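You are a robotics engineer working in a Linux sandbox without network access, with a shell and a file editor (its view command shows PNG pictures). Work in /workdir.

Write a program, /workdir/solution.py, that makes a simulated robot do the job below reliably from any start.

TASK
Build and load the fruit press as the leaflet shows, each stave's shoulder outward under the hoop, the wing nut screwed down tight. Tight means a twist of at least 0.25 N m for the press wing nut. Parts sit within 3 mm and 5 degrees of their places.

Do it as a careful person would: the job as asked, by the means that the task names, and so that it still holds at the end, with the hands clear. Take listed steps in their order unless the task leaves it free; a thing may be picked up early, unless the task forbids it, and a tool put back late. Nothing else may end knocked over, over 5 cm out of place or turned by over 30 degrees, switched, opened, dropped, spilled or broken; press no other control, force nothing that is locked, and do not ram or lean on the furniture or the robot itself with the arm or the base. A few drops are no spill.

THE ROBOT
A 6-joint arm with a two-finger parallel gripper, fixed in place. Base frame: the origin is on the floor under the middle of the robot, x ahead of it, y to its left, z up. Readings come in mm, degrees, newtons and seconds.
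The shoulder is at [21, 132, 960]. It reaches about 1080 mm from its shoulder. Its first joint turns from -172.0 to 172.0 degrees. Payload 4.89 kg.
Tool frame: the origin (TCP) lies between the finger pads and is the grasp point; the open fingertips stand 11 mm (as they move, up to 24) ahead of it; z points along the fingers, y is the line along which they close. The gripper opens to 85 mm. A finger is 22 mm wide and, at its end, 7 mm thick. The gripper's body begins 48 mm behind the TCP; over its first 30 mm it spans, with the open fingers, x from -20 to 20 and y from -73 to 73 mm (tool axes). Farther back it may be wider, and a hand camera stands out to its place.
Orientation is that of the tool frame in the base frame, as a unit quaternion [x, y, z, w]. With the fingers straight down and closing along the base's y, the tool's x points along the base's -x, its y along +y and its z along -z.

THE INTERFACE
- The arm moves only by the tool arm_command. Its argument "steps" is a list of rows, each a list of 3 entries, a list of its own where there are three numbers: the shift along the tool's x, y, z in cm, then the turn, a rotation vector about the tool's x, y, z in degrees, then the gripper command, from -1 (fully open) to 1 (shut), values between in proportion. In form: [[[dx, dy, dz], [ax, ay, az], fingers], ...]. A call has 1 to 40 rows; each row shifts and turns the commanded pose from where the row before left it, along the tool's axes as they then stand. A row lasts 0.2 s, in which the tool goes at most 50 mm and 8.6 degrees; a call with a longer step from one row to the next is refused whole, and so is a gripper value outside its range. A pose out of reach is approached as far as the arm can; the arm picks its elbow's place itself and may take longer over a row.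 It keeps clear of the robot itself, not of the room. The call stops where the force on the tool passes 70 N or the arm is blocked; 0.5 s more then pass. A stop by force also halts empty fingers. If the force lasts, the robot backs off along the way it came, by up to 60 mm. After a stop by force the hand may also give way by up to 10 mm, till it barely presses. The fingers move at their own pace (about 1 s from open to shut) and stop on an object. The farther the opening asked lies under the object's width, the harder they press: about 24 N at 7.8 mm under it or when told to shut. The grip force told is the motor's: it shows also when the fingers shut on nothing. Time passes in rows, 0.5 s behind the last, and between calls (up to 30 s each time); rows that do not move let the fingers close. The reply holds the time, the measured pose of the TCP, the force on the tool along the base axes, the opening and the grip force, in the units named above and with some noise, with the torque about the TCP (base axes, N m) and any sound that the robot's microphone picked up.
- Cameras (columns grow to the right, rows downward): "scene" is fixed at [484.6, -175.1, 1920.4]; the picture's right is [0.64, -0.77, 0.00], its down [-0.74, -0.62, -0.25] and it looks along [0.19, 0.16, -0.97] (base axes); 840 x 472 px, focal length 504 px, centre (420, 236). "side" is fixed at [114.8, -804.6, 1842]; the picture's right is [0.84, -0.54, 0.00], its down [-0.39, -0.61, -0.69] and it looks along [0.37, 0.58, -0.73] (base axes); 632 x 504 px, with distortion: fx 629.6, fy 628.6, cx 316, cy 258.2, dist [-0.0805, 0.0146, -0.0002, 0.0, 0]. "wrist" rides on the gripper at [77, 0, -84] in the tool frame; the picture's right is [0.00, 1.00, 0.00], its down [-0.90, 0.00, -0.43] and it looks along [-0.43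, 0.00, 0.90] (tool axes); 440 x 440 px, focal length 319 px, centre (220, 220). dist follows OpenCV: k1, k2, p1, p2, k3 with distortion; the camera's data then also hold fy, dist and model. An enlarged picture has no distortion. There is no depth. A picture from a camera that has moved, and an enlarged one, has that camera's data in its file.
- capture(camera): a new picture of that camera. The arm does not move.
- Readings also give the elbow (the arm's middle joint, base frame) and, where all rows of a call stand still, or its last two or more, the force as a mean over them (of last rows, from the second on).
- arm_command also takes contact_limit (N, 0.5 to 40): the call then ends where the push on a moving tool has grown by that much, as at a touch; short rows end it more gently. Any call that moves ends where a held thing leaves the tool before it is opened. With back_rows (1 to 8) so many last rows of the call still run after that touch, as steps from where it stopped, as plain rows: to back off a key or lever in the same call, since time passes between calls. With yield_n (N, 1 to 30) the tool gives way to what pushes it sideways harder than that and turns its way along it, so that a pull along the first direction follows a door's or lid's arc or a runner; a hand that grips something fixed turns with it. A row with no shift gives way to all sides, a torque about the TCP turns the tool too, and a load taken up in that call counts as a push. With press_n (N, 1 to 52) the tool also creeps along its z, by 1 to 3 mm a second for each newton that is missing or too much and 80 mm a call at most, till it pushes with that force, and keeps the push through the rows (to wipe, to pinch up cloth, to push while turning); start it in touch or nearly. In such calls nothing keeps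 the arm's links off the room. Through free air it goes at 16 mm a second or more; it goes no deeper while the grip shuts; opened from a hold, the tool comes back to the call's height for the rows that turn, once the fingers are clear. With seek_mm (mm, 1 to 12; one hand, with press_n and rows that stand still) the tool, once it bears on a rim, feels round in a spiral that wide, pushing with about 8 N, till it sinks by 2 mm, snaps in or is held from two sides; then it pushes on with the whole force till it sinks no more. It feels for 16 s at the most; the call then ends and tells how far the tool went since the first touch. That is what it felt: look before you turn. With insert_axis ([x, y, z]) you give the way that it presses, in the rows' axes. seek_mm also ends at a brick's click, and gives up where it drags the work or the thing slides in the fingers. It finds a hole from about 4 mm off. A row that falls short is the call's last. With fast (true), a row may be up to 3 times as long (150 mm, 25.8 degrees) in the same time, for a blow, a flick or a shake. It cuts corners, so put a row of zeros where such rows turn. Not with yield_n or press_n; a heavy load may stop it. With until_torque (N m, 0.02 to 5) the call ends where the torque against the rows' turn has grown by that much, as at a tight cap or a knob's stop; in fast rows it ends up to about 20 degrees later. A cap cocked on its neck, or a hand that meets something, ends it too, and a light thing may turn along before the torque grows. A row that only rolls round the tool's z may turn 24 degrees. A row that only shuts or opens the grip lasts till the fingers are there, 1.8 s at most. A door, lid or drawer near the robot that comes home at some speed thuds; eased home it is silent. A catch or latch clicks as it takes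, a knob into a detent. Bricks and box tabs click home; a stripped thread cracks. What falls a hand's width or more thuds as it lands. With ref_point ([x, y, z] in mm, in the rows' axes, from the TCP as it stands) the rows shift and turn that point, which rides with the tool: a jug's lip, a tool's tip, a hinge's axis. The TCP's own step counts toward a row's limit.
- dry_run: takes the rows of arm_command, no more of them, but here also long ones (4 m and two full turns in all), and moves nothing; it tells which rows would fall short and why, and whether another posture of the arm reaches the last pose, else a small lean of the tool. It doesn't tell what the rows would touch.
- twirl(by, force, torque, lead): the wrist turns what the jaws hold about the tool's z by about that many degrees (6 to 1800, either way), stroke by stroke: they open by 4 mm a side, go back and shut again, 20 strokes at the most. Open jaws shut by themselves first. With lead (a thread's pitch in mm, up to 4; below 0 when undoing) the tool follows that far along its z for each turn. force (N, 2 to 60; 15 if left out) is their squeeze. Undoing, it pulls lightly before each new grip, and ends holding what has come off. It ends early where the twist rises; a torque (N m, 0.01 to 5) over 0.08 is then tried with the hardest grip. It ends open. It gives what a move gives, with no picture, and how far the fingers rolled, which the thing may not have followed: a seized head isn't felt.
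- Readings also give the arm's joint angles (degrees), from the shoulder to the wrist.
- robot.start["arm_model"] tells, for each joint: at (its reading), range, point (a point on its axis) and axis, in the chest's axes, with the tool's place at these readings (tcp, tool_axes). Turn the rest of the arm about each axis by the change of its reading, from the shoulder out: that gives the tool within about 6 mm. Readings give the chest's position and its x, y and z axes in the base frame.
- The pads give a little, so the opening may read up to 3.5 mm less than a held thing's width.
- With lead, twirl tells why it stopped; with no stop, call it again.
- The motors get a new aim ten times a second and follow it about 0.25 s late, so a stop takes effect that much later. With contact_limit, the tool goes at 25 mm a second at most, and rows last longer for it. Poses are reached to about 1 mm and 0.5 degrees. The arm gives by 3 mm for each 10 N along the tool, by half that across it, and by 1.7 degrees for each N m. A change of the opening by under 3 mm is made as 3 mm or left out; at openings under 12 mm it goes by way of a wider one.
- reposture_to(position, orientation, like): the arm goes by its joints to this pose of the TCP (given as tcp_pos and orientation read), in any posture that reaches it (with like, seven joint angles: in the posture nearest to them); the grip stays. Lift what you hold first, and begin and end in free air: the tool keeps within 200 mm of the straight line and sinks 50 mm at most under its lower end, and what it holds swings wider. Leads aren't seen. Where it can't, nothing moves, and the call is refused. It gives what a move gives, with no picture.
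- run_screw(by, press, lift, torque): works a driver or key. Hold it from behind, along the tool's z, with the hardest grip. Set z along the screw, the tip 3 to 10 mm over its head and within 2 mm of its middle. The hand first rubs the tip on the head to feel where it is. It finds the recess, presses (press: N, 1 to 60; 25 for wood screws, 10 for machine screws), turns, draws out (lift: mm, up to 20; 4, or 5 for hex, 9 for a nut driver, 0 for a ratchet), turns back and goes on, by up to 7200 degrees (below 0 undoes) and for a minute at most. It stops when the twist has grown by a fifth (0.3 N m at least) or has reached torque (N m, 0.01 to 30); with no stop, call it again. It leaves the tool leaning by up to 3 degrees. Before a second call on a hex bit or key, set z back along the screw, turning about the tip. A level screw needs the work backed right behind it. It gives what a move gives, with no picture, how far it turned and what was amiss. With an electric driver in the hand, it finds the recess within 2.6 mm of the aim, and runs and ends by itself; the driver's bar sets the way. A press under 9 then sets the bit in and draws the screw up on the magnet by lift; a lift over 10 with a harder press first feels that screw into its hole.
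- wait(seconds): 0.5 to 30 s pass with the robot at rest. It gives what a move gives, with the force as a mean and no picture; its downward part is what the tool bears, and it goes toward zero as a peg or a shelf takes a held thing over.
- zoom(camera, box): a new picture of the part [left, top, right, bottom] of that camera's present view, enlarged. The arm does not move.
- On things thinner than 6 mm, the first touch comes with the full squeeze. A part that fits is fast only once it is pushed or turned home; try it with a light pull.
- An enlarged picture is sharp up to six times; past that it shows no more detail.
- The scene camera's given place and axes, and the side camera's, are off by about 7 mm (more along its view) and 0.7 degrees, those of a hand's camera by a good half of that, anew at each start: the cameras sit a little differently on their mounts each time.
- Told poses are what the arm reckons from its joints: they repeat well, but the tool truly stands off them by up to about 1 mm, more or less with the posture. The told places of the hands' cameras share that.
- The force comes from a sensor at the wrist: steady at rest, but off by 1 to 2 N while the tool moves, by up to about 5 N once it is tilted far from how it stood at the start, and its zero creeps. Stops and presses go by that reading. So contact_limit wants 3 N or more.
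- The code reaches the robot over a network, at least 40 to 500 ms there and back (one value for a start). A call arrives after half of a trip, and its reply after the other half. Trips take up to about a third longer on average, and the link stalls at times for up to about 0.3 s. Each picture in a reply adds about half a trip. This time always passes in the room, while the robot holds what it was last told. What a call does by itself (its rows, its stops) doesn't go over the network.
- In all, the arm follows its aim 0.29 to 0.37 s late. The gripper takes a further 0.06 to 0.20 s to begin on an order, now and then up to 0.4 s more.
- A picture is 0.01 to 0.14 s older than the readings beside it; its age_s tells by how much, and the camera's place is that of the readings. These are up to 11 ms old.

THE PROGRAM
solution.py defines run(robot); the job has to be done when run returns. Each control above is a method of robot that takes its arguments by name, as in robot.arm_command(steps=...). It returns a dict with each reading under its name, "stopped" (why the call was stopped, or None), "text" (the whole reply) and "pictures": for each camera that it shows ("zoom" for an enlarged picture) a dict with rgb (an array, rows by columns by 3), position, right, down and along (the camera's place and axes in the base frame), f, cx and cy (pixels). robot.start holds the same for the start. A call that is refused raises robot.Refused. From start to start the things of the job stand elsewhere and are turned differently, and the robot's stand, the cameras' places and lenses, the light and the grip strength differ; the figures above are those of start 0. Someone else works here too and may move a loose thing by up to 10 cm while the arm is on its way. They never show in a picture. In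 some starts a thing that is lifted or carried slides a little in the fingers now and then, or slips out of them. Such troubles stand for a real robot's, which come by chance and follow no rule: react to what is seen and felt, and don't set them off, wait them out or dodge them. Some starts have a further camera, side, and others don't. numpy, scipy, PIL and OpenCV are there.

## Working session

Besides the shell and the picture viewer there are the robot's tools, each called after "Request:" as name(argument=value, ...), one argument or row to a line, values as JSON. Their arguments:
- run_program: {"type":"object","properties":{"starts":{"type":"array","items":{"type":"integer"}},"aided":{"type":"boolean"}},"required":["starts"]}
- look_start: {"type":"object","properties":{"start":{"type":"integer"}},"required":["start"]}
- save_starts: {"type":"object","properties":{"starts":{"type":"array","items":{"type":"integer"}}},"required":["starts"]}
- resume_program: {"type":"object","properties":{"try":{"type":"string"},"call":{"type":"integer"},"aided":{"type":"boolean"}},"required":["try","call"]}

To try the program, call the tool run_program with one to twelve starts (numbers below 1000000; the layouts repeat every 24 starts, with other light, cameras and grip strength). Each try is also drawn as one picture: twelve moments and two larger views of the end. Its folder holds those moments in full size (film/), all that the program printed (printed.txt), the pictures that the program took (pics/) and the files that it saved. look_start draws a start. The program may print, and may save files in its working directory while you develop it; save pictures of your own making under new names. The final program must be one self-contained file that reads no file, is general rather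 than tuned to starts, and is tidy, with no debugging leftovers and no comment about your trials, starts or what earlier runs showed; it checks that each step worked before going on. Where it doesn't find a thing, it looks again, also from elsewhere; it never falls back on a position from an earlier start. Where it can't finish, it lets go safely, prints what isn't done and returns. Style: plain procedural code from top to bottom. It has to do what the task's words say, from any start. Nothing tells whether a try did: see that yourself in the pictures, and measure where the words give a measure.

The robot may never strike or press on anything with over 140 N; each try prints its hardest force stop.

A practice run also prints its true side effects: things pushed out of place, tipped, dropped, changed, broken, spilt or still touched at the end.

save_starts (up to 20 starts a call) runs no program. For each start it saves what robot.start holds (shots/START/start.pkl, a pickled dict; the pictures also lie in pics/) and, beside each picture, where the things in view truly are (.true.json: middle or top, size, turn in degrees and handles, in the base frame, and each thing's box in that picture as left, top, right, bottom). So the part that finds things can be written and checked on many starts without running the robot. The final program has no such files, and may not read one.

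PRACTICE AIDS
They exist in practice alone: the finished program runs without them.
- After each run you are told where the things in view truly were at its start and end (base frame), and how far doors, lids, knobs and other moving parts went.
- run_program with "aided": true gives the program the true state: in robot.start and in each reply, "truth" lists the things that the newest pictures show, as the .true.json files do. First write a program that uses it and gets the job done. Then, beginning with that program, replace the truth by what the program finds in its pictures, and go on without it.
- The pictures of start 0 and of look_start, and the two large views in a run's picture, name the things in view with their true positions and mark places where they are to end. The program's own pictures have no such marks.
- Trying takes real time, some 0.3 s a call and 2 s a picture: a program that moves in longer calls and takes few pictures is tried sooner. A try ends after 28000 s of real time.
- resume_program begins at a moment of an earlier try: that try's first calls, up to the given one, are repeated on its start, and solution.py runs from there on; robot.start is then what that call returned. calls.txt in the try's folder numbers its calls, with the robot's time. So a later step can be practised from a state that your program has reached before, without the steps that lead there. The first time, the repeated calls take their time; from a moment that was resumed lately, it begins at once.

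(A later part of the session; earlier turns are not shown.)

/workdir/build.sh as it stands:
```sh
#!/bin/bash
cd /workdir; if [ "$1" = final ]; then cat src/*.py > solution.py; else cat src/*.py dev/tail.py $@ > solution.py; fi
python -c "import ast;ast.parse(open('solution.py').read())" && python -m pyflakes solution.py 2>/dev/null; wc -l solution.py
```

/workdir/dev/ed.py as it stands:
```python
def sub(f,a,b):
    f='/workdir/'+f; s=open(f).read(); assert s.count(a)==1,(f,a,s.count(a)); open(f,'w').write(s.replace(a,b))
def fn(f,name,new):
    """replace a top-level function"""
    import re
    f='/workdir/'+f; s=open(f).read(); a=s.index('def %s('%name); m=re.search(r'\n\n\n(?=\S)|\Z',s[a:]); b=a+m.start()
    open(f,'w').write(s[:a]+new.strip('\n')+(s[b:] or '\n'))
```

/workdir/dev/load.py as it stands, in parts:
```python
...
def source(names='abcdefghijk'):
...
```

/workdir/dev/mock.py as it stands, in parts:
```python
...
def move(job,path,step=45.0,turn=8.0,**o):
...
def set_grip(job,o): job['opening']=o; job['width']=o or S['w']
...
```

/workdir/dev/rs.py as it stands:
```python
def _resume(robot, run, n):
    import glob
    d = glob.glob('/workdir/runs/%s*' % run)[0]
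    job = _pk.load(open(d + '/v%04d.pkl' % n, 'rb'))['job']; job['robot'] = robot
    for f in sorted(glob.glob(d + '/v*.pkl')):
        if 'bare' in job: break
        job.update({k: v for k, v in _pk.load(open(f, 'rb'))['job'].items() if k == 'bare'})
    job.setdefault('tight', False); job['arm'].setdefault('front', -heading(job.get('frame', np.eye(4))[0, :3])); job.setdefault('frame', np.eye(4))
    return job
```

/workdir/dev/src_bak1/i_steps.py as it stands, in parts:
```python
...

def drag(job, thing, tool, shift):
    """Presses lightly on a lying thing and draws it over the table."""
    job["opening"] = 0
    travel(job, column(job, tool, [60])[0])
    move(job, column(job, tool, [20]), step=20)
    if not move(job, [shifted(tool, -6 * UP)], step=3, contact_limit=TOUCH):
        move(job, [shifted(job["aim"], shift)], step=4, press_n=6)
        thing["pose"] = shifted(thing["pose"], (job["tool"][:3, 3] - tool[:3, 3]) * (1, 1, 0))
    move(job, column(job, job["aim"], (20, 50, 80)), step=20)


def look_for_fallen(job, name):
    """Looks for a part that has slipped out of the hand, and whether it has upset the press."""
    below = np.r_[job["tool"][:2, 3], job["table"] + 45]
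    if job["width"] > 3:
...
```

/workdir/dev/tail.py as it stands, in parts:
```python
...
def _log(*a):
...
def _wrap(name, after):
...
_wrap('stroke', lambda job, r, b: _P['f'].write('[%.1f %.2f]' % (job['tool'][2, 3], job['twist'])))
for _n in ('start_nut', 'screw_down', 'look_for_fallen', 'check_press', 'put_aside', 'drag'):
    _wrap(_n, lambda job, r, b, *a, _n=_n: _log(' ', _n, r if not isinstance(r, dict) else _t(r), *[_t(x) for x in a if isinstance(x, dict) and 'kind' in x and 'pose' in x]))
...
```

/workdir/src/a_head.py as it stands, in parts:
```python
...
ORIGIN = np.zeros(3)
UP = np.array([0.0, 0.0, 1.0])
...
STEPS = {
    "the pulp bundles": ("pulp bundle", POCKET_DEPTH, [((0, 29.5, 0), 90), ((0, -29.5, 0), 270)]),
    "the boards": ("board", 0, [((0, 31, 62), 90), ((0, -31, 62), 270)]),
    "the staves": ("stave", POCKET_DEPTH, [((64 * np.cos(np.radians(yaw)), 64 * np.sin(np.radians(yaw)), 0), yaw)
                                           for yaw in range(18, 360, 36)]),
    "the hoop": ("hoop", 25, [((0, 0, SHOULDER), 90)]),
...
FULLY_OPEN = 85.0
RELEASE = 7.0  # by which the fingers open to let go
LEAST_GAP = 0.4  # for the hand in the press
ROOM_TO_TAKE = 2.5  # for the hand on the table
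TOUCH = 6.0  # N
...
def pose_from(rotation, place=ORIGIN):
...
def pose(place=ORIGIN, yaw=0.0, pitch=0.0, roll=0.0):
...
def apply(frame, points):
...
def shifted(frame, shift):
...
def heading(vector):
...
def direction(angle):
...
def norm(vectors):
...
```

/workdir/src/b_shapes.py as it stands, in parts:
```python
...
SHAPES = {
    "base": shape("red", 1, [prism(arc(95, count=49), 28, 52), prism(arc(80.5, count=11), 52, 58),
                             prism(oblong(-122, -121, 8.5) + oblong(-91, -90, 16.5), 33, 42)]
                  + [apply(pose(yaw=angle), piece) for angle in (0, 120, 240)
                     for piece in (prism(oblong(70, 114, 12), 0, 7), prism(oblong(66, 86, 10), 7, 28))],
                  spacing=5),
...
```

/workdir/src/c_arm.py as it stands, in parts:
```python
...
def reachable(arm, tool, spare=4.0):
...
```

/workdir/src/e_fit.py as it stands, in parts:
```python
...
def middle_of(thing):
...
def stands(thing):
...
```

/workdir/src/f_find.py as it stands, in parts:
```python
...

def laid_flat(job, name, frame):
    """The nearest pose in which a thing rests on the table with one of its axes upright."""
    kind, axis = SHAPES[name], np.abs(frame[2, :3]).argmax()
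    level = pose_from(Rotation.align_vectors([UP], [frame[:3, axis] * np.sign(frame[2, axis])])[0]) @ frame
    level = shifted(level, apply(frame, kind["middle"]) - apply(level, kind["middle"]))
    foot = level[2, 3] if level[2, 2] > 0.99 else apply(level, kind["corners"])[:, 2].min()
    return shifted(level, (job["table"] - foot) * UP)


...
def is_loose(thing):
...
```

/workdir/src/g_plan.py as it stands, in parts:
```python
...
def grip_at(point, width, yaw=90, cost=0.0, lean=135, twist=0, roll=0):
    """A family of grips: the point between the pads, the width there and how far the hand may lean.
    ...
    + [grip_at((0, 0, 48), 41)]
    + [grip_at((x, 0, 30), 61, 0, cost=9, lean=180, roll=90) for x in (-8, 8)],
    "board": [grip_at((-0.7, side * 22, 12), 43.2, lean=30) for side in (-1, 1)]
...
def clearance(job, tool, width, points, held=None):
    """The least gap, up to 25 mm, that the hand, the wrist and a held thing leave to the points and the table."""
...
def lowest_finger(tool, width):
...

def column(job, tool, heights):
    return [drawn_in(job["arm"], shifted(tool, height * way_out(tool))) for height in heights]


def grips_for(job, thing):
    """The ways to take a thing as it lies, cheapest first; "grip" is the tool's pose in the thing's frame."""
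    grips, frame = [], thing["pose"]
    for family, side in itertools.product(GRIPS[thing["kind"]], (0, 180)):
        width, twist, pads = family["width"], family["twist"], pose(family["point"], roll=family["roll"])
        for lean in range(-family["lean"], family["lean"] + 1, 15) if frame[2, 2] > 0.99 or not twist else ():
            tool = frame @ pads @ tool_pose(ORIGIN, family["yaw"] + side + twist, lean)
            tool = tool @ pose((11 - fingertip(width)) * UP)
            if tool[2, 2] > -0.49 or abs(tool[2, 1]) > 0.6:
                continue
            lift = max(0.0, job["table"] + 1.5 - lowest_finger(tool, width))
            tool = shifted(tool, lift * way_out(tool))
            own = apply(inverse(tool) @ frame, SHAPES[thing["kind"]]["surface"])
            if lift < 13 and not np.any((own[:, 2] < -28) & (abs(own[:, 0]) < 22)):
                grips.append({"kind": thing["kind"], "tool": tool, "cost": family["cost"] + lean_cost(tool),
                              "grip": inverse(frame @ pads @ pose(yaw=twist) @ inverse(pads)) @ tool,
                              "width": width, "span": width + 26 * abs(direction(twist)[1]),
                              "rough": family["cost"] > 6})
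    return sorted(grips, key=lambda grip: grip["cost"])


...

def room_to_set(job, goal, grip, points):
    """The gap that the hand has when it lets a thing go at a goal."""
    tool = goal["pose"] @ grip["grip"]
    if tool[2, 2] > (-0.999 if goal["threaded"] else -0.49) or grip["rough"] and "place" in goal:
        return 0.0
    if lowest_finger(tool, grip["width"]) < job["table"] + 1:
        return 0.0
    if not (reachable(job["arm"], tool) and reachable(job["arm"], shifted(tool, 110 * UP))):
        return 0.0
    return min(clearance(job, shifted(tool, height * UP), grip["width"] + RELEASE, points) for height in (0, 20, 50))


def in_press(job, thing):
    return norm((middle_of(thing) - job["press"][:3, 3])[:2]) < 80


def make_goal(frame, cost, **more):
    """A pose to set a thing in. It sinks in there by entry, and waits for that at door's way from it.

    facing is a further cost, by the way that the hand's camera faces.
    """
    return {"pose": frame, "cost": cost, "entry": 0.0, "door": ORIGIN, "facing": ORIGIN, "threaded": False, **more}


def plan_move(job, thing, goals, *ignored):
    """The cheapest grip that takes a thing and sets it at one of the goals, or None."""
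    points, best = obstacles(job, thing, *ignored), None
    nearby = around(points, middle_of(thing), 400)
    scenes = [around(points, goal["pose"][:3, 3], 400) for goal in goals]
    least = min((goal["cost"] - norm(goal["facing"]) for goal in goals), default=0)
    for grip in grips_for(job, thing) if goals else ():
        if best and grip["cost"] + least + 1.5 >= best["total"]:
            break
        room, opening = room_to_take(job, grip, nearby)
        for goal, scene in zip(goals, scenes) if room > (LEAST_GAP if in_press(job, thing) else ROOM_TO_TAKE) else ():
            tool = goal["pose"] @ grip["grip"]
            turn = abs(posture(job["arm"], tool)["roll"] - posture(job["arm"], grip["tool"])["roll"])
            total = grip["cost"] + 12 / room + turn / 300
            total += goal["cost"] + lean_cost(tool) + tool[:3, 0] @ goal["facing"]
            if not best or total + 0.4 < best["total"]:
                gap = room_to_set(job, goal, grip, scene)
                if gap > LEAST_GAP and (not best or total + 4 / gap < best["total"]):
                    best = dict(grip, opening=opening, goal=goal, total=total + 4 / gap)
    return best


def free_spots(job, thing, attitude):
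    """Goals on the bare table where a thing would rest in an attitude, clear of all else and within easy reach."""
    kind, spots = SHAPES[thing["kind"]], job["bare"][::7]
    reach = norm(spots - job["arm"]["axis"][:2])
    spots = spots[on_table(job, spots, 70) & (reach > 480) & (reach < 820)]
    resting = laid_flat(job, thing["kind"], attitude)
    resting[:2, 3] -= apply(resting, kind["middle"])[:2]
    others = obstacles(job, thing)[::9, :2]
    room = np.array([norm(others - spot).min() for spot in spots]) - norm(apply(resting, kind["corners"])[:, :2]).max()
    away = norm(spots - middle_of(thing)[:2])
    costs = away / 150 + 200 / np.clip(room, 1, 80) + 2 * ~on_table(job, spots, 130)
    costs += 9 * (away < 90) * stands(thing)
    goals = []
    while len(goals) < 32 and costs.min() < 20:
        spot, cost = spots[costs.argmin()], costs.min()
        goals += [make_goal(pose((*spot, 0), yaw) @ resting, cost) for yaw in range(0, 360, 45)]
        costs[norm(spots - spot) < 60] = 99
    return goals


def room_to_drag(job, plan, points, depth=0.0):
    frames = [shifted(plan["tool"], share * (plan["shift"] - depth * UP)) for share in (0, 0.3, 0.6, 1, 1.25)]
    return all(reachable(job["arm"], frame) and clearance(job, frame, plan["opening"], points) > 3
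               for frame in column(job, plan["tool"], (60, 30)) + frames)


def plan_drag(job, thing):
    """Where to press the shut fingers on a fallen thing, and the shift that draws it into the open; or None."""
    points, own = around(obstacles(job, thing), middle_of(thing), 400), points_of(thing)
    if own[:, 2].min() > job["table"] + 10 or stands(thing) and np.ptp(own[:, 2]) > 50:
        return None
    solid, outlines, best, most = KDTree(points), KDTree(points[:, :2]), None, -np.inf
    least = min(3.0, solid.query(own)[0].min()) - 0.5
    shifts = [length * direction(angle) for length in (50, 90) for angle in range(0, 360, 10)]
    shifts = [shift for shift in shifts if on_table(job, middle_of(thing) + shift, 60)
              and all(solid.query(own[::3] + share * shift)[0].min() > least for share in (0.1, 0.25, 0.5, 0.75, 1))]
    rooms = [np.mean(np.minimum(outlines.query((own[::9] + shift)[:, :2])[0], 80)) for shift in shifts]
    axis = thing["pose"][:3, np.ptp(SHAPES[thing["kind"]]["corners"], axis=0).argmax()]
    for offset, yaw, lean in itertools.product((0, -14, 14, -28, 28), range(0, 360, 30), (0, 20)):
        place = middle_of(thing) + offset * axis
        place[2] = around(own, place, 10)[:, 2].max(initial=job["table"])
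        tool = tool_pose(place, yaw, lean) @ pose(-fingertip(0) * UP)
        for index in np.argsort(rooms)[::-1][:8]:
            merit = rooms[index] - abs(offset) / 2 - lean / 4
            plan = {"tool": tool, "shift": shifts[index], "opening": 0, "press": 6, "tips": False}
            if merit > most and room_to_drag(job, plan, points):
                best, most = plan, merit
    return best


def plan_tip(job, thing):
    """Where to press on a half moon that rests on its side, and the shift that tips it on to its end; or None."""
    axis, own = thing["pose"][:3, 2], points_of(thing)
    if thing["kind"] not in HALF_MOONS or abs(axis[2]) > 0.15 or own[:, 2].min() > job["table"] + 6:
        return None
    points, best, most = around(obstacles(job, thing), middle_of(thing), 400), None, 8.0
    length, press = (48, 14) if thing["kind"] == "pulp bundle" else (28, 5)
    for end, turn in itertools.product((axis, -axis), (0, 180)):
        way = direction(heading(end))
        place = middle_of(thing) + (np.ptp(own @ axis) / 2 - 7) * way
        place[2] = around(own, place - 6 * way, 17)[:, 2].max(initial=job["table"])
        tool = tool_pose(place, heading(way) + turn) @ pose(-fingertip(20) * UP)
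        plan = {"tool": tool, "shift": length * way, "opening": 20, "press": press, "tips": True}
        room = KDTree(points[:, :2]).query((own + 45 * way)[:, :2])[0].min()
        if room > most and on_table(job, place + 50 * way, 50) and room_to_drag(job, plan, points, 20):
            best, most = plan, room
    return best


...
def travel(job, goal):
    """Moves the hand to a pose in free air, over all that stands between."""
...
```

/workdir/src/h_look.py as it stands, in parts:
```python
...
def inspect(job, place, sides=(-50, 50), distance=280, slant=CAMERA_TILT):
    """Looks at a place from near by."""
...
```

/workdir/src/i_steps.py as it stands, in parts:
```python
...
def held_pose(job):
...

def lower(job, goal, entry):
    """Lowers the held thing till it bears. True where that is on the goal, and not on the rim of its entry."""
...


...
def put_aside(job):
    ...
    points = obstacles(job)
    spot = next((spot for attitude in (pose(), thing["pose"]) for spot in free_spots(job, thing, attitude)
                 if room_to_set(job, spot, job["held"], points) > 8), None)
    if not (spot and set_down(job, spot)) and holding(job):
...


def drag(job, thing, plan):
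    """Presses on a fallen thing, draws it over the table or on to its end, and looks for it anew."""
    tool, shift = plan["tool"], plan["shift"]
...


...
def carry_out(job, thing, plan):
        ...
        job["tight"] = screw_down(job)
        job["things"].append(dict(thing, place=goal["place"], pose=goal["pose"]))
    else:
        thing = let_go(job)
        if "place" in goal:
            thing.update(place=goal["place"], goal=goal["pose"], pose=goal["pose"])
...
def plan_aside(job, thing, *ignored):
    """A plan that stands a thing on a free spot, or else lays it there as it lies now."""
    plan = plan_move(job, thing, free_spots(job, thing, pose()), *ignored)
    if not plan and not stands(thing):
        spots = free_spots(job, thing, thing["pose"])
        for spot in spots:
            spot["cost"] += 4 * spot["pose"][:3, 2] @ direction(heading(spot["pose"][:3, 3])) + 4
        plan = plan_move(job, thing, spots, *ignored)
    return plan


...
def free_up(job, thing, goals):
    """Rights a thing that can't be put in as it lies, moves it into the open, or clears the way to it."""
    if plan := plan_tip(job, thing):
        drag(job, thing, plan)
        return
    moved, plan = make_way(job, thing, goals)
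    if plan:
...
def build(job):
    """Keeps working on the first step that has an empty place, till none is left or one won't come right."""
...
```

View /workdir/m0.png

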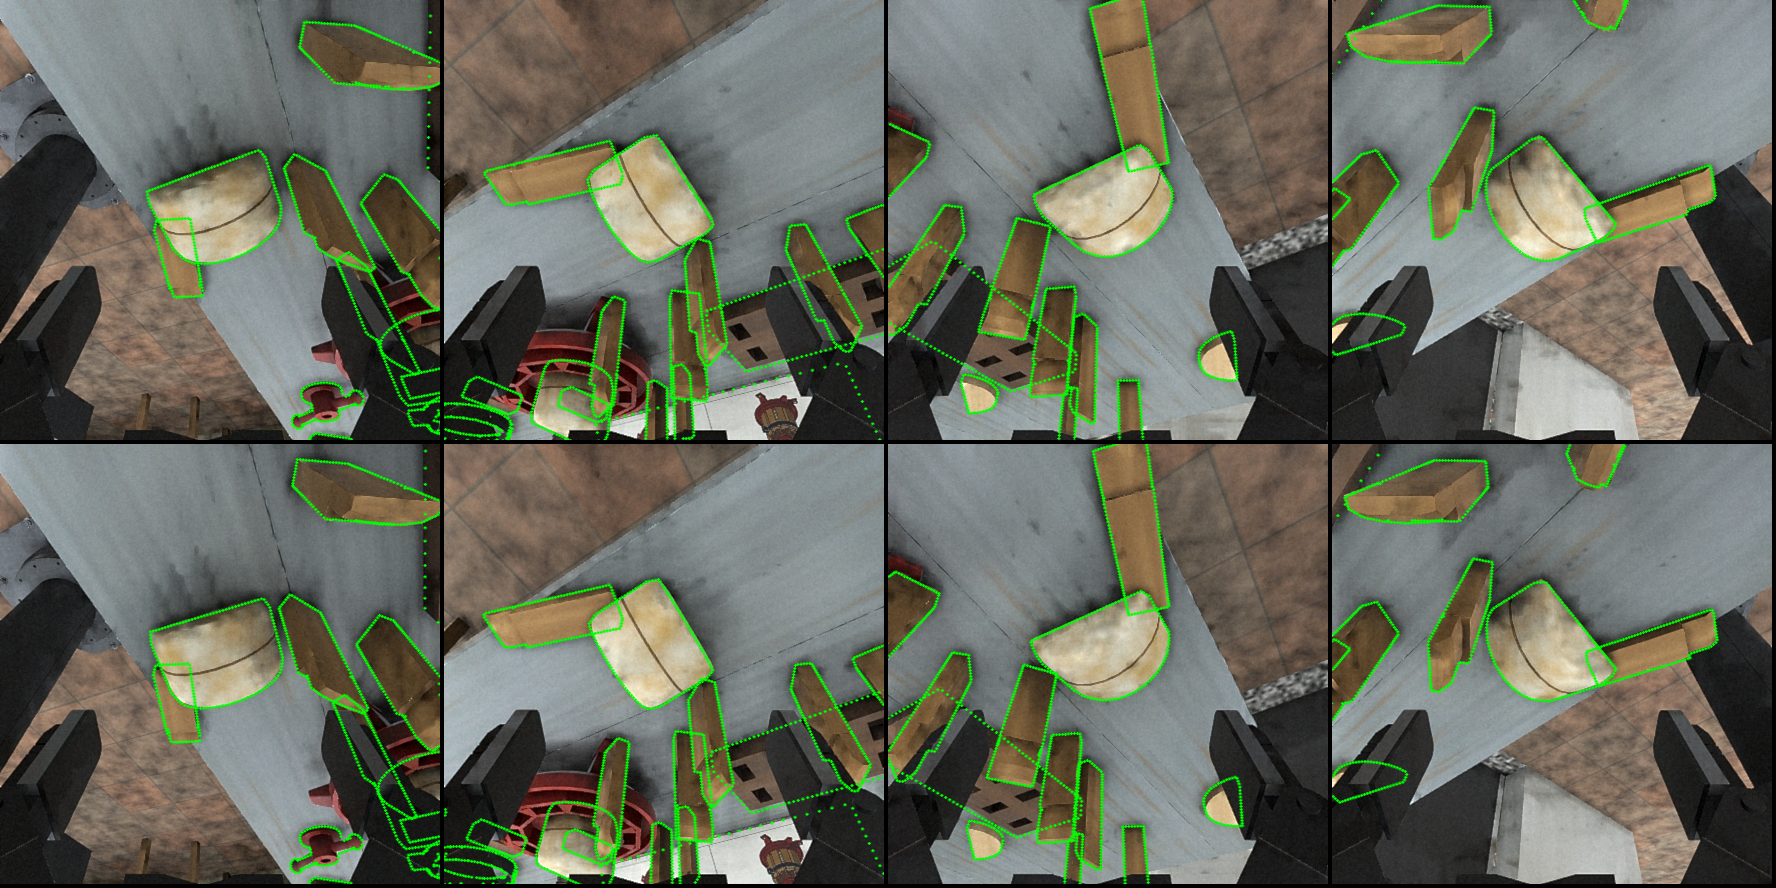

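```bash
cd /workdir && for r in 024 025 026 027 028 029 030; do echo == $r; grep -E "tip|drag" runs/$r*/log.txt | cut -c1-170 | head -6; grep -E "press_n" runs/$r*/calls.log | cut -c1-150 | head -6; done; cat dev/x_res.py; ls dev
```

```text
== 024
== 025
#14 t245 tip ('[745.7 134.6 804.6][-114.7    0.  -180. ]', array([13.4, 29.1,  0. ]))
#26 t277   drag None pulp bundle [757.8 160.9 757.8][168.6  83.8 -76.6] s0.78 f0.81 v4.0
#34 t299 tip ('[746.6 136.6 804.8][-115.4    0.  -180. ]', array([13.7, 28.9,  0. ]))
#46 t331   drag None pulp bundle [759.  162.8 758. ][167.   83.7 -77.5] s0.77 f0.79 v4.0
#54 t353 tip ('[746.8 136.6 804.8][-115.5    0.  -180. ]', array([13.8, 28.9,  0. ]))
#66 t384   drag None pulp bundle [759.3 162.8 758. ][164.7  83.8 -79.7] s0.79 f0.76 v4.0
#18 arm_ {'steps': 18, 'press_n': 6} t260.7 p[759.3, 163.7, 772.3] F[0.2, 0.0, -0.1] T[-0.01, 0.03, 0.02] w19.6/0.1  
#38 arm_ {'steps': 18, 'press_n': 6} t314.3 p[760.4, 165.4, 772.4] F[0.1, 0.6, 0.8] T[-0.1, 0.02, 0.01] w20.5/0.0  
#58 arm_ {'steps': 18, 'press_n': 6} t367.7 p[760.8, 165.0, 773.7] F[-0.3, -0.2, 0.5] T[0.03, -0.05, 0.01] w19.6/0.2  
#78 arm_ {'steps': 18, 'press_n': 6} t421.3 p[760.1, 165.3, 772.4] F[0.3, 0.1, 0.5] T[-0.01, 0.04, 0.01] w20.0/0.2  
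== 026
#14 t243 tip ('[744.2 130.8 804.7][-114.9    0.  -180. ]', array([13.5, 29. ,  0. ]))
#26 t277   drag None pulp bundle [758.1 160.7 757.7][169.4  83.8 -75.7] s0.76 f0.82 v4.0
#34 t300 tip ('[743.7 130.6 804.9][-114.5    0.  -180. ]', array([13.3, 29.1,  0. ]))
#46 t334   drag None pulp bundle [757.4 160.6 757.9][169.1  83.6 -76.3] s0.77 f0.79 v4.0
#18 arm_ {'steps': 33, 'press_n': 6} t260.5 p[758.5, 160.4, 768.8] F[0.3, 0.0, 0.4] T[0.0, 0.04, 0.02] w19.6/0.0  
#38 arm_ {'steps': 32, 'press_n': 6} t317.1 p[757.2, 159.3, 769.5] F[0.0, -0.3, 0.4] T[0.04, -0.01, 0.02] w19.6/0.0  
== 027
#4 arm_ {'steps': 7, 'press_n': 6} t254.2 p[744.1, 130.6, 806.8] F[-1.6, 0.1, 6.6] T[0.0, 0.19, 0.0] w20.0/1.5  
#6 arm_ {'steps': 5, 'press_n': 6} t256.1 p[746.7, 135.1, 806.6] F[-2.7, -0.6, 5.7] T[-0.03, 0.16, 0.0] w20.0/1.2  
#8 arm_ {'steps': 5, 'press_n': 6} t258.0 p[748.9, 140.1, 806.9] F[-1.8, -0.3, 5.9] T[0.01, 0.14, -0.01] w20.0/0.2  
#10 arm_ {'steps': 5, 'press_n': 6} t259.9 p[751.3, 145.1, 806.7] F[-1.3, 0.9, 5.7] T[-0.02, 0.16, -0.01] w20.0/1.1  
#12 arm_ {'steps': 5, 'press_n': 6} t261.7 p[753.9, 149.4, 799.9] F[-0.1, 0.2, 0.3] T[-0.03, -0.02, 0.0] w19.6/0.0  
#14 arm_ {'steps': 5, 'press_n': 6} t263.6 p[756.3, 154.5, 787.2] F[0.1, 0.3, -0.1] T[-0.04, 0.02, 0.01] w19.6/0.1  
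== 028
#5 arm_ {'steps': 10, 'press_n': 8} t254.9 p[748.6, 140.7, 804.2] F[-0.4, -0.2, 0.2] T[0.01, -0.06, 0.03] w19.6/0.0  
#7 arm_ {'steps': 3, 'press_n': 8} t256.4 p[752.5, 147.8, 794.3] F[-0.2, 0.2, 0.1] T[-0.03, -0.03, 0.01] w19.6/0.1  
#9 arm_ {'steps': 3, 'press_n': 8} t258.0 p[755.7, 155.0, 784.8] F[0.1, 0.1, 0.2] T[-0.03, 0.0, 0.01] w19.6/0.1  
#11 arm_ {'steps': 3, 'press_n': 8} t259.5 p[759.5, 162.1, 774.2] F[-0.2, 0.2, 0.1] T[-0.03, -0.02, 0.03] w19.6/0.0  
#13 arm_ {'steps': 3, 'press_n': 8} t261.0 p[762.9, 168.8, 764.6] F[0.2, 0.0, -0.1] T[0.01, 0.04, 0.01] w19.6/0.0  
#22 arm_ {'steps': 10, 'press_n': 8} t274.9 p[745.4, 134.8, 809.6] F[-2.9, -0.2, 9.6] T[-0.04, 0.23, -0.01] w20.0/2.1  
== 029
#14 t212 tip None
#35 t263 tip ('[650.2 250.3 805.2][-138.4    0.  -180. ]', array([35.9, 31.8,  0. ]))
#47 t297   drag None pulp bundle [691.4 286.8 758.5][-50.3  83.4  88.1] s0.84 f0.87 v4.0
#39 arm_ {'steps': 21, 'press_n': 14} t280.5 p[685.6, 281.7, 788.5] F[-0.3, 0.3, 0.4] T[-0.06, -0.05, 0.02] w18.8/0.0  
== 030
#21 t820   drag None board [870.   65.1 748.4][136.1 -74.8 -42. ] s0.11 f0.42 v1.4
#61 t923   drag None board [736.  450.6 762.1][ 99.1 -90.  -53.9] s0.79 f0.83 v4.0
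#13 arm_ {'steps': 35, 'press_n': 6} t805.3 p[880.4, 51.9, 769.9] F[0.9, 0.3, 0.1] T[-0.09, 0.14, -0.02] w0.0/32.3  
#53 arm_ {'steps': 15, 'press_n': 5} t907.0 p[730.9, 445.5, 806.6] F[1.0, 1.0, 3.6] T[-0.01, -0.02, 0.02] w20.5/0.3  
RUN = ('023_start32', 314); UNTIL = 2
exec(open('/workdir/dev/rs.py').read())
def _test(robot):
    job = _resume(robot, *RUN)
    for s in list(STEPS)[UNTIL:]: del STEPS[s]
    build(job)
basefit.py
cal.pkl
cal0.py
col0.py
collect.py
ed.py
find0.py
fitlib.py
hs.py
hs2.py
hs3.py
job24.bak
job24.pkl
job25.bak
job25.pkl
job26.bak
job26.pkl
job27.pkl
job28.pkl
job29.pkl
job30.pkl
job31.pkl
job32.pkl
job33.pkl
job34.pkl
job35.pkl
load.py
m003.npy
mock.py
rs.py
shape0.py
shape1.py
slide.py
src_bak1
t1.py
t10.py
t11.py
t12.py
t13.py
t14.py
t15.py
t2.py
t3.py
t4.py
t5.py
t6.py
t7.py
t8.py
t9.py
tail.py
tr.py
vm.py
x_drag.py
x_drop.py
x_hand.py
x_mast.py
x_nut.py
x_res.py
x_tip.py
x_tip2.py
```

```bash
cd /workdir && rm -rf dev/src_bak2 && cp -r src dev/src_bak2 && python - <<'E'
import sys,re; sys.path.insert(0,'dev')
from ed import *
# resting height
sub('src/f_find.py','''    level = shifted(level, apply(frame, kind["middle"]) - apply(level, kind["middle"]))
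    foot = level[2, 3] if level[2, 2] > 0.99 else apply(level, kind["corners"])[:, 2].min()
    return shifted(level, (job["table"] - foot) * UP)
''','''    return let_down(job, name, shifted(level, apply(frame, kind["middle"]) - apply(level, kind["middle"])))
''')
sub('src/f_find.py','''def laid_flat(job''','''def let_down(job, name, frame):
    """A thing's pose, raised or lowered till it touches the table."""
    foot = frame[2, 3] if frame[2, 2] > 0.99 else apply(frame, SHAPES[name]["corners"])[:, 2].min()
    return shifted(frame, (job["table"] - foot) * UP)


def laid_flat(job''')
sub('src/g_plan.py','''    + [grip_at((x, 0, 30), 61, 0, cost=9, lean=180, roll=90) for x in (-8, 8)],''',
'''    + [grip_at((x, y, 30), 61, 0, cost=9, lean=180, roll=90) for x, y in ((8, 0), (-8, 0), (-3, 18), (-3, -18))],''')
sub('src/g_plan.py','''            if tool[2, 2] > -0.49 or abs''','''            if lean_of(tool) > MOST_LEAN or abs''')
fn('src/g_plan.py','lean_cost','''
def lean_of(tool):
    return np.degrees(np.arccos(np.clip(-tool[2, 2], -1, 1)))


def lean_cost(tool):
    return (lean_of(tool) / 15) ** 1.5 / 2
''')
fn('src/g_plan.py','room_to_set','''
def room_to_set(job, goal, grip, points):
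    """The gap that the hand has when it lets a thing go at a goal, and leaves."""
    tool = goal["pose"] @ grip["grip"]
    if lean_of(tool) > (2.5 if goal["threaded"] else MOST_LEAN) or grip["rough"] and "place" in goal:
        return 0.0
    width, shifts = grip["width"], [ORIGIN, 20 * UP, 50 * UP]
    if goal["tilted"]:
        width, shifts = width + WIDE_RELEASE - RELEASE, shifts + [way_back(tool)]
    if lowest_finger(tool, width) < job["table"] + 1:
        return 0.0
    if not all(reachable(job["arm"], shifted(tool, shift)) for shift in (ORIGIN, shifts[-1], 110 * UP)):
        return 0.0
    return min(clearance(job, shifted(tool, shift), width + RELEASE, points) for shift in shifts)
''')
sub('src/g_plan.py','''def column(job''','''def way_back(tool):
    """The level shift that draws leaning fingers out from under a thing."""
    return -55 * direction(heading(tool[:3, 2]))


def column(job''')
sub('src/g_plan.py','''    return {"pose": frame, "cost": cost, "entry": 0.0, "door": ORIGIN, "facing": ORIGIN, "threaded": False, **more}''',
'''    return {"pose": frame, "cost": cost, "entry": 0.0, "door": ORIGIN, "facing": ORIGIN,
            "threaded": False, "tilted": False, **more}''')
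sub('src/g_plan.py','''def plan_move(job, thing, goals, *ignored):
    """The cheapest grip that takes a thing and sets it at one of the goals, or None."""''','''def plan_move(job, thing, goals, *ignored, grips=None):
    """The cheapest grip that takes a thing and sets it at one of the goals, or None."""''')
sub('src/g_plan.py','''    for grip in grips_for(job, thing) if goals else ():''','''    for grip in (grips or grips_for(job, thing)) if goals else ():''')
sub('src/g_plan.py','''    resting = laid_flat(job, thing["kind"], attitude)
''','''    resting = let_down(job, thing["kind"], attitude)
''')
sub('src/g_plan.py','''    costs += 9 * (away < 90) * stands(thing)
''','''    costs += 9 * (away < 90) * (stands(thing) == stands({"pose": resting}))
''')
fn('src/g_plan.py','plan_tip','''
def plan_righting(job, thing, *ignored):
    """A plan that turns a fallen thing as far as the hand can lean, so that it drops upright when let go; or None."""
    kind, options = SHAPES[thing["kind"]], []
    for grip, twin in itertools.product(grips_for(job, thing), kind["twins"]):
        tilt, way = lean_of(twin @ grip["grip"]) - MOST_LEAN + 1, direction(heading((twin @ grip["grip"])[:3, 2]))
        attitude = pose_from(Rotation.from_rotvec(tilt * np.cross(UP, way), degrees=True)) @ twin
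        corners = apply(attitude, kind["corners"])
        overhang = (corners[corners[:, 2].argmin()] - apply(attitude, kind["middle"])) @ way
        if 0 < tilt < 70:
            options.append((min(overhang, 26), grip, attitude))
    options.sort(key=lambda option: option[1]["cost"] - option[0])
    least = max([0] + [option[0] for option in options]) - 6
    for overhang, grip, attitude in options:
        if overhang > least:
            goals = [dict(goal, tilted=True) for goal in free_spots(job, thing, attitude)]
            if plan := plan_move(job, thing, goals, *ignored, grips=[grip]):
                return plan
    return None
''')
fn('src/g_plan.py','room_to_drag','''
def room_to_drag(job, tool, shift, points):
    frames = column(job, tool, (60, 30)) + [shifted(tool, share * shift) for share in (0, 0.3, 0.6, 1, 1.25)]
    return all(reachable(job["arm"], frame) and clearance(job, frame, 0, points) > 3 for frame in frames)
''')
sub('src/g_plan.py','''            plan = {"tool": tool, "shift": shifts[index], "opening": 0, "press": 6, "tips": False}
            if merit > most and room_to_drag(job, plan, points):
                best, most = plan, merit
''','''            if merit > most and room_to_drag(job, tool, shifts[index], points):
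                best, most = (tool, shifts[index]), merit
''')
fn('src/i_steps.py','drag','''
def drag(job, thing, tool, shift):
    """Presses the shut fingers on a fallen thing, draws it over the table and looks for it anew."""
    job["opening"] = 0
    travel(job, column(job, tool, [60])[0])
    move(job, column(job, tool, [20]), step=20)
    if not move(job, [shifted(tool, -12 * UP)], step=3, contact_limit=TOUCH):
        move(job, [job["aim"]] * 4 + [shifted(job["aim"], shift)], step=3, press_n=6)
        job["aim"] = job["tool"]
        move(job, [shifted(job["aim"], 8 * UP + 12 * shift / norm(shift))], step=5)
    move(job, column(job, job["aim"], (20, 50, 80)), step=20)
    thing["pose"] = shifted(thing["pose"], shift)
    inspect(job, middle_of(thing), (-80, 0, 80), 300)
''')
sub('src/i_steps.py','''def lower(job, goal''','''def let_tip(job):
    """Lets a tilted thing down on the lower finger, draws that out from under it, and looks how it stands."""
    place = apply(held_pose(job), SHAPES[job["held"]["kind"]]["middle"])
    move(job, [shifted(job["aim"], 2 * UP)])
    set_grip(job, min(FULLY_OPEN, job["width"] + WIDE_RELEASE))
    job["held"] = None
    move(job, [shifted(job["aim"], way_back(job["aim"]))], step=5, contact_limit=TOUCH)
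    move(job, [shifted(job["aim"], 100 * UP)], step=20)
    inspect(job, place, (-80, 0, 80), 300)


def lower(job, goal''')
sub('src/i_steps.py','''        job["things"].append(dict(thing, place=goal["place"], pose=goal["pose"]))
''','''        job["things"].append(dict(thing, place=goal["place"], pose=goal["pose"]))
    elif goal["tilted"]:
        let_tip(job)
''')
sub('src/i_steps.py','''    spot = next((spot for attitude in (pose(), thing["pose"]) for spot in free_spots(job, thing, attitude)
                 if room_to_set(job, spot, job["held"], points) > 8), None)''','''    spot = next((spot for attitude in (pose(), laid_flat(job, thing["kind"], thing["pose"]))
                 for spot in free_spots(job, thing, attitude) if room_to_set(job, spot, job["held"], points) > 8), None)''')
sub('src/i_steps.py','''    if not plan and not stands(thing):
        spots = free_spots(job, thing, thing["pose"])
        for spot in spots:
            spot["cost"] += 4 * spot["pose"][:3, 2] @ direction(heading(spot["pose"][:3, 3])) + 4
        plan = plan_move(job, thing, spots, *ignored)
    return plan
''','''    if plan or stands(thing):
        return plan
    spots = free_spots(job, thing, laid_flat(job, thing["kind"], thing["pose"]))
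    for spot in spots:
        spot["cost"] += 4 * spot["pose"][:3, 2] @ direction(heading(spot["pose"][:3, 3])) + 4
    return plan_righting(job, thing, *ignored) or plan_move(job, thing, spots, *ignored)
''')
sub('src/i_steps.py','''    if plan := plan_tip(job, thing):
        drag(job, thing, plan)
        return
''','')
sub('src/i_steps.py','''        drag(job, thing, plan)
''','''        drag(job, thing, *plan)
''')
sub('src/a_head.py','''RELEASE = 7.0  # by which the fingers open to let go
''','''RELEASE, WIDE_RELEASE = 7.0, 22.0  # by which the fingers open to let go of a thing that stands, or is tilted
MOST_LEAN = 60.7  # of the fingers from straight down
''')
sub('dev/tail.py',"'put_aside', 'drag')","'put_aside', 'drag', 'let_tip')")
E
cat > dev/t16.py <<'E'
# righting plans from logged states
from load import *
exec(source()); G=globals(); import pickle as _pk; exec(open('rs.py').read())
for a in sys.argv[1:]:
    run,n=a.split(':'); job=_resume(None,run,int(n))
    for t in job['things']:
        if is_loose(t) and not stands(t) and t['kind']!='stave':
            t0=time.time(); p=plan_righting(job,t)
            print(a,t['kind'],middle_of(t),t['pose'][2,:3],'%.1fs'%(time.time()-t0))
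            if p: T=p['goal']['pose']@p['grip']; print('   grip',p['grip'][:3,3],p['grip'][:3,2],'lean %.0f'%lean_of(p['tool']),'goal',T[:3,3],T[:3,2],'tilt %.0f'%np.degrees(np.arccos(abs(p['goal']['pose'][2,2]))),'total %.1f'%p['total'],'finger',lowest_finger(T,83)-job['table'])
            else:
                p=plan_aside(job,t); print('   aside',p and (apply(p['goal']['pose'],SHAPES[t['kind']]['middle']),p['goal']['pose'][:3,2]))
E
cd dev; python t16.py 037_start53:93 037_start53:131 037_start53:151 037_start53:169 029:14 029:35 025:14 030:47
```

```text
037_start53:93 pulp bundle [514.11 111.43 768.17] [0.98 0.09 0.16] 0.3s
   grip [13.5  5.5 30. ] [-0.71 -0.71  0.  ] lean 41 goal [511.06 203.35 795.93] [ 0.61  0.61 -0.5 ] tilt 30 total 26.1 finger 4.228184564449634
037_start53:131 pulp bundle [521.34 161.21 758.97] [1.   0.01 0.01] 1.6s
   grip [13.5 -5.5 30. ] [-0.71  0.71 -0.  ] lean 45 goal [688.67 494.9  795.93] [ 0.86 -0.   -0.5 ] tilt 30 total 29.3 finger 4.228184564449634
037_start53:151 pulp bundle [515.59 216.03 759.74] [1. 0. 0.] 0.2s
   grip [13.5  5.5 30. ] [-0.71 -0.71  0.  ] lean 45 goal [688.67 494.9  795.93] [ 0.86  0.   -0.5 ] tilt 30 total 27.5 finger 4.228184564449748
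037_start53:169 pulp bundle [515.81 215.44 759.28] [ 1.  0. -0.] 0.2s
   grip [13.5  5.5 30. ] [-0.71 -0.71  0.  ] lean 45 goal [688.67 494.9  795.93] [ 0.86  0.   -0.5 ] tilt 30 total 27.5 finger 4.228184564449862
029:14 pulp bundle [695.4  252.46 761.91] [-0.93  0.35  0.04] 0.4s
   aside (array([564.92, 514.04, 761.01]), array([-0.75, -0.66, -0.  ]))
029:35 pulp bundle [634.54 233.99 758.98] [-1.  0.  0.] 1.7s
   aside (array([564.92, 514.04, 761.01]), array([-0.75, -0.67,  0.  ]))
025:14 pulp bundle [731.61 104.28 759.88] [-1.   -0.09  0.02] 1.0s
   aside (array([664.92, 175.46, 760.82]), array([-0.94, -0.34, -0.  ]))
030:47 board [710.65 426.09 764.11] [ 1.   -0.01 -0.  ] 9.3s
   grip [21.53 -9.53  7.  ] [-0.71  0.71  0.  ] lean 45 goal [630.82 503.26 784.27] [ 0.61 -0.61 -0.5 ] tilt 30 total 25.3 finger -8.861179174804874
```

```bash
cd /workdir && python - <<'E'
import sys,re; sys.path.insert(0,'dev')
from ed import *
sub('src/g_plan.py','''    + [grip_at((x, y, 30), 61, 0, cost=9, lean=180, roll=90) for x, y in ((8, 0), (-8, 0), (-3, 18), (-3, -18))],''',
'''    + [grip_at((x, y, 30), 61, 0, cost=9, lean=180, roll=90)
       for x, y in ((8, 0), (-8, 0), (4, 16), (4, -16), (-11, 27), (-11, -27))],''')
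E
cd dev; python t16.py 037_start53:93 037_start53:131 037_start53:151 029:14 029:35 025:14; cat > x_right.py <<'E'
RUN = ('037_start53', 151); ROUNDS = 1
exec(open('/workdir/dev/rs.py').read())
def _tr(robot): _log('truth', [(t['name'][:4], t['centre'], t['tilt']) for t in robot.truth or [] if t['tilt'] > 3 or 'stave' not in t['name'] and 'block' not in t['name']])
def _test(robot):
    job = _resume(robot, *RUN)
    for s in list(STEPS)[UNTIL:]: del STEPS[s]
    _wrap('let_tip', lambda *a: _tr(robot))
    build(job)
UNTIL = 1
E
cd ..; ./build.sh dev/x_right.py; sed -n '150,152p' runs/037_start53/calls.txt | cut -c1-150
```

```text
037_start53:93 pulp bundle [514.11 111.43 768.17] [0.98 0.09 0.16] 0.3s
   grip [13.5  5.5 30. ] [-0.71 -0.71  0.  ] lean 41 goal [511.06 203.35 795.93] [ 0.61  0.61 -0.5 ] tilt 30 total 26.1 finger 4.228184564449634
037_start53:131 pulp bundle [521.34 161.21 758.97] [1.   0.01 0.01] 2.4s
   grip [13.5 -5.5 30. ] [-0.71  0.71 -0.  ] lean 45 goal [688.67 494.9  795.93] [ 0.86 -0.   -0.5 ] tilt 30 total 29.3 finger 4.228184564449634
037_start53:151 pulp bundle [515.59 216.03 759.74] [1. 0. 0.] 0.2s
   grip [13.5  5.5 30. ] [-0.71 -0.71  0.  ] lean 45 goal [688.67 494.9  795.93] [ 0.86  0.   -0.5 ] tilt 30 total 27.5 finger 4.228184564449748
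029:14 pulp bundle [695.4  252.46 761.91] [-0.93  0.35  0.04] 0.4s
   aside (array([564.92, 514.04, 761.01]), array([-0.75, -0.66, -0.  ]))
029:35 pulp bundle [634.54 233.99 758.98] [-1.  0.  0.] 2.7s
   aside (array([564.92, 514.04, 761.01]), array([-0.75, -0.67,  0.  ]))
025:14 pulp bundle [731.61 104.28 759.88] [-1.   -0.09  0.02] 1.7s
   aside (array([664.92, 175.46, 760.82]), array([-0.94, -0.34, -0.  ]))
1936 solution.py
150 349.0 s arm_command
151 349.1 s capture
152 359.1 s arm_command
```

Request:
resume_program(
  try="037_start53",
  call=151,
  aided=true,
)

```text
start 53: the program ran to its end; ended at 2423 s after 851 calls; force stops 0; side effects: none; picture: runs/038_start53/film.png
truly, at the start (base frame, mm): oak stave middle [799.0, -69.0, 792.0], turned -88.0 degrees; oak stave middle [607.0, -4.0, 798.0], turned -149.0 degrees; oak stave middle [779.0, -16.0, 792.0], turned 80.0 degrees; oak stave middle [626.0, 252.0, 792.0], turned 0.0 degrees; oak stave middle [473.0, 127.0, 792.0], turned 109.0 degrees; oak stave middle [587.0, 108.0, 792.0], turned -142.0 degrees; oak stave middle [748.0, 392.0, 792.0], turned -55.0 degrees; oak stave middle [617.0, 193.0, 792.0], turned -116.0 degrees; oak stave middle [657.0, 411.0, 792.0], turned 64.0 degrees; oak stave middle [638.0, 66.0, 792.0], turned 138.0 degrees; pulp bundle middle [512.0, -12.0, 771.0], turned 156.0 degrees; half-moon board middle [860.0, 322.0, 747.0], turned 139.0 degrees; pulp bundle middle [509.0, 251.0, 771.0], turned 111.0 degrees; half-moon board middle [522.0, 404.0, 747.0], turned -16.0 degrees; press block middle [684.0, -281.0, 751.0], turned 7.0 degrees; press block middle [778.0, -187.0, 751.0], turned -171.0 degrees
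truly, at the end (base frame, mm): oak stave middle [799.0, -69.0, 792.0], turned -88.0 degrees; oak stave middle [607.0, -4.0, 798.0], turned -149.0 degrees; oak stave middle [779.0, -16.0, 792.0], turned 80.0 degrees; oak stave middle [626.0, 252.0, 792.0], turned 0.0 degrees; oak stave middle [457.0, 52.0, 747.0], turned 75.0 degrees; oak stave middle [587.0, 108.0, 792.0], turned -142.0 degrees; oak stave middle [748.0, 392.0, 792.0], turned -55.0 degrees; oak stave middle [617.0, 193.0, 792.0], turned -116.0 degrees; oak stave middle [657.0, 411.0, 792.0], turned 64.0 degrees; oak stave middle [638.0, 66.0, 792.0], turned 138.0 degrees; pulp bundle middle [661.0, -70.0, 813.0], turned 89.0 degrees; half-moon board middle [860.0, 322.0, 747.0], turned 139.0 degrees; pulp bundle middle [608.0, 469.0, 760.0], turned 134.0 degrees; half-moon board middle [522.0, 404.0, 747.0], turned -16.0 degrees; press block middle [684.0, -281.0, 751.0], turned 7.0 degrees; press block middle [778.0, -187.0, 751.0], turned -171.0 degrees
```

```bash
cd /workdir; ./lg 038 . 210 | head -44; sed -n '1,22p' runs/038*/calls.log | cut -c1-210
```

```text
#8 inspect 1s [516. 216.] [2, 4, 6, 8] pu85 st87 st84 st89 
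#8 make_way 4s pulp bundle [541.7 229.9 759.][-168.2 -89.2 -163.7] s0.86 True
#13 TAKE True pulp bundle [541.7 229.9 759.][-168.2 -89.2 -163.7] s0.86 grip [13.5 5.5 30.][-45. -0. 90.] w61 o83 c27.5 -> [715.4 500.6 815.1][-130.8 -20.9 157.5] w 62.1
#15 carry True 0.4s [688. 495. 809.]
#16 held pu [0. 0. -0.][0. 0. 0.] w 62.1 err [2.1 0.2 0.4] 31 150 
#18 lower True [-0.9 -0.3 1.6]
#28 inspect 1s [700. 501.] [24, 26, 28] pu85 bo50 st87 st87 
#28 let_tip None
#28 truth [('oak ', [457.0, 52.0, 747.0], 90), ('pulp', [661.0, -70.0, 813.0], 0), ('half', [860.0, 322.0, 747.0], 0), ('pulp', [709.0, 534.0, 760.0], 90), ('half', [522.0, 404.0, 747.0], 0)]
#36 inspect 1s [708. 535.] [30, 32, 34, 36] pu84 st90 st87 
#36 make_way 1s pulp bundle [728.5 557.6 759.2][-142.2 -89.1 -169.] s0.84 True
#41 TAKE True pulp bundle [728.5 557.6 759.2][-142.2 -89.1 -169.] s0.84 grip [13.5 -5.5 30.][45. 0. -90.] w61 o83 c27.0 -> [589.6 511.3 763.3][-175.8 -20.9 -22.5] w 62.1
#43 carry True 0.1s [588. 505. 807.]
#44 held pu [0. 0. 0.][0. 0. -0.] w 62.1 err [2. 0. -0.1] 150 30 
#46 lower True [-1.8 0.6 -1.4]
#56 inspect 1s [601. 501.] [52, 54, 56] pu85 st90 bo94 
#56 let_tip None
#56 truth [('oak ', [457.0, 52.0, 747.0], 90), ('pulp', [661.0, -70.0, 813.0], 0), ('half', [860.0, 322.0, 747.0], 0), ('pulp', [630.0, 517.0, 760.0], 90), ('half', [522.0, 404.0, 747.0], 0)]
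#64 inspect 1s [628. 517.] [58, 60, 62, 64] pu83 st92 bo94 
#64 make_way 3s pulp bundle [658.8 518.8 759.3][177. -89.2 -174.4] s0.84 True
#70 TAKE True pulp bundle [658.8 518.8 759.3][177. -89.2 -174.4] s0.84 grip [13.5 5.5 30.][135. 0. -90.] w61 o83 c29.0 -> [530.4 215.6 815.1][-130.8 -20.9 157.5] w 62.1
#72 carry True 0.4s [503. 209. 808.]
#73 held pu [0. -0. 0.][-0. 0. -0.] w 62.1 err [1.9 -0.7 0.1] 149 150 
#75 lower True [-0.6 -0.6 1.3]
#85 inspect 2s [515. 216.] [81, 83, 85] pu86 st88 st84 st87 
#85 let_tip None
#85 truth [('oak ', [457.0, 52.0, 747.0], 90), ('pulp', [661.0, -70.0, 813.0], 0), ('half', [860.0, 322.0, 747.0], 0), ('pulp', [525.0, 249.0, 760.0], 90), ('half', [522.0, 404.0, 747.0], 0)]
#93 inspect 1s [524. 249.] [87, 89, 91, 93] pu83 st92 st91 bo90 st87 
#93 make_way 4s pulp bundle [544.4 272.1 759.1][-149.4 -89.4 -162.8] s0.84 True
#98 TAKE True pulp bundle [544.4 272.1 759.1][-149.4 -89.4 -162.8] s0.84 grip [13.5 5.5 30.][-45. 0. 90.] w61 o83 c27.3 -> [715.4 500.6 815.1][-130.8 -20.9 157.5] w 62.1
#99 !! stopped in row 8: the held thing left the tool; the commanded pose is now the measured one [531.1, 314.4, 809.0] w 6.3
#100 carry False 0.4s [531. 315. 809.]
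#107 inspect 2s [531. 315.] [103, 105, 107] pu85 bo51 bo97 st83 st87 st90 
#107 look_for_fallen None
#115 inspect 1s [542. 301.] [109, 111, 113, 115] pu85 st89 bo84 st83 st90 
#115 make_way 1s pulp bundle [517.6 285.6 758.1][-143.3 -88.6 -4.4] s0.85 True
#120 TAKE True pulp bundle [517.6 285.6 758.1][-143.3 -88.6 -4.4] s0.85 grip [13.5 -5.5 30.][45. 0. -90.] w61 o83 c26.3 -> [500.1 215.6 763.3][-130.8 -20.9 -22.5] w 62.4
#122 carry True 0.3s [505. 210. 808.]
#123 held pu [-0. 0. 0.][-0. 0. -0.] w 62.4 err [1.4 -0.4 0.] 149 30 
#125 lower True [-0.9 1. -1.3]
#135 inspect 2s [516. 216.] [131, 133, 135] pu84 st89 st85 st88 
#135 let_tip None
#135 truth [('oak ', [457.0, 52.0, 747.0], 90), ('pulp', [661.0, -70.0, 813.0], 0), ('half', [860.0, 322.0, 747.0], 0), ('pulp', [526.0, 248.0, 760.0], 90), ('half', [522.0, 404.0, 747.0], 0)]
#143 inspect 1s [525. 248.] [137, 139, 141, 143] pu84 st93 st89 bo92 st87 
#1 arm_ {'steps': 40} t357.9 p[524.4, 269.3, 889.7] F[0.6, -0.1, 0.6] T[0.04, 0.07, -0.03] w84.9/0.1  
#2 capt {'camera': 'wrist'} tNone pNone FNone TNone wNone/None  
#3 arm_ {'steps': 15} t361.8 p[464.7, 234.1, 889.4] F[-0.4, 0.9, -0.4] T[-0.14, -0.05, -0.02] w84.9/0.1  
#4 capt {'camera': 'wrist'} tNone pNone FNone TNone wNone/None  
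#5 arm_ {'steps': 17} t366.0 p[497.0, 164.2, 889.3] F[-0.7, 1.3, 0.4] T[-0.22, -0.07, -0.03] w84.9/0.1  
#6 capt {'camera': 'wrist'} tNone pNone FNone TNone wNone/None  
#7 arm_ {'steps': 13} t369.5 p[563.2, 188.1, 889.5] F[-0.8, -0.3, -0.1] T[0.02, -0.1, -0.03] w84.9/0.0  
#8 capt {'camera': 'wrist'} tNone pNone FNone TNone wNone/None  
#9 arm_ {'steps': 22} t379.3 p[512.5, 219.8, 851.6] F[-0.2, 0.4, 0.7] T[-0.01, 0.05, -0.01] w84.9/0.0  
#10 capt {'camera': 'wrist'} tNone pNone FNone TNone wNone/None  
#11 arm_ {'steps': 5} t381.1 p[512.2, 219.9, 806.9] F[0.8, 0.5, 1.1] T[0.03, 0.17, -0.13] w84.9/0.0  
#12 arm_ {'steps': 8, 'contact_limit': 5} t383.4 p[512.2, 219.9, 772.6] F[0.7, -0.2, 0.3] T[0.03, 0.12, -0.08] w84.9/0.1  
#13 arm_ {'steps': 2} t385.4 p[512.3, 220.0, 772.8] F[0.4, -0.3, 0.3] T[0.05, 0.03, 0.0] w62.1/19.5  
#14 arm_ {'steps': 26} t391.6 p[655.9, 507.0, 808.6] F[-0.5, 1.0, -0.3] T[-0.17, 0.2, -0.12] w62.1/19.7  
#15 arm_ {'steps': 6, 'contact_limit': 6.0} t394.1 p[688.5, 494.3, 808.6] F[-0.9, 0.9, -0.2] T[-0.18, 0.19, -0.12] w62.1/19.9  
#16 zoom {'camera': 'wrist', 'box': [31, 62, 409, 440]} tNone pNone FNone TNone wNone/None  
#17 arm_ {'steps': 2, 'contact_limit': 6.0} t395.4 p[689.1, 493.0, 805.8] F[-0.2, 2.2, 0.4] T[-0.24, 0.33, -0.28] w62.1/19.7  
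#18 arm_ {'steps': 14, 'contact_limit': 6.0} t397.8 p[688.7, 494.1, 794.3] F[0.9, 1.7, 1.4] T[-0.21, 0.1, -0.18] w62.1/19.3 stopped in row 9: TOUCH 
#19 arm_ {'steps': 2} t398.9 p[688.7, 494.0, 796.0] F[-0.3, 1.8, -0.2] T[-0.23, 0.25, -0.21] w62.1/19.9  
#20 arm_ {'steps': 2} t400.3 p[688.7, 494.1, 796.1] F[-0.3, 1.5, 1.7] T[-0.19, 0.23, -0.18] w84.3/0.0  
#21 arm_ {'steps': 12, 'contact_limit': 6.0} t403.4 p[634.0, 494.5, 796.0] F[0.1, 1.8, 1.3] T[-0.2, 0.2, -0.23] w84.3/0.0  
#22 arm_ {'steps': 6} t405.2 p[633.9, 494.1, 895.9] F[0.8, 0.8, 0.9] T[-0.14, 0.22, -0.1] w84.3/0.0  
```

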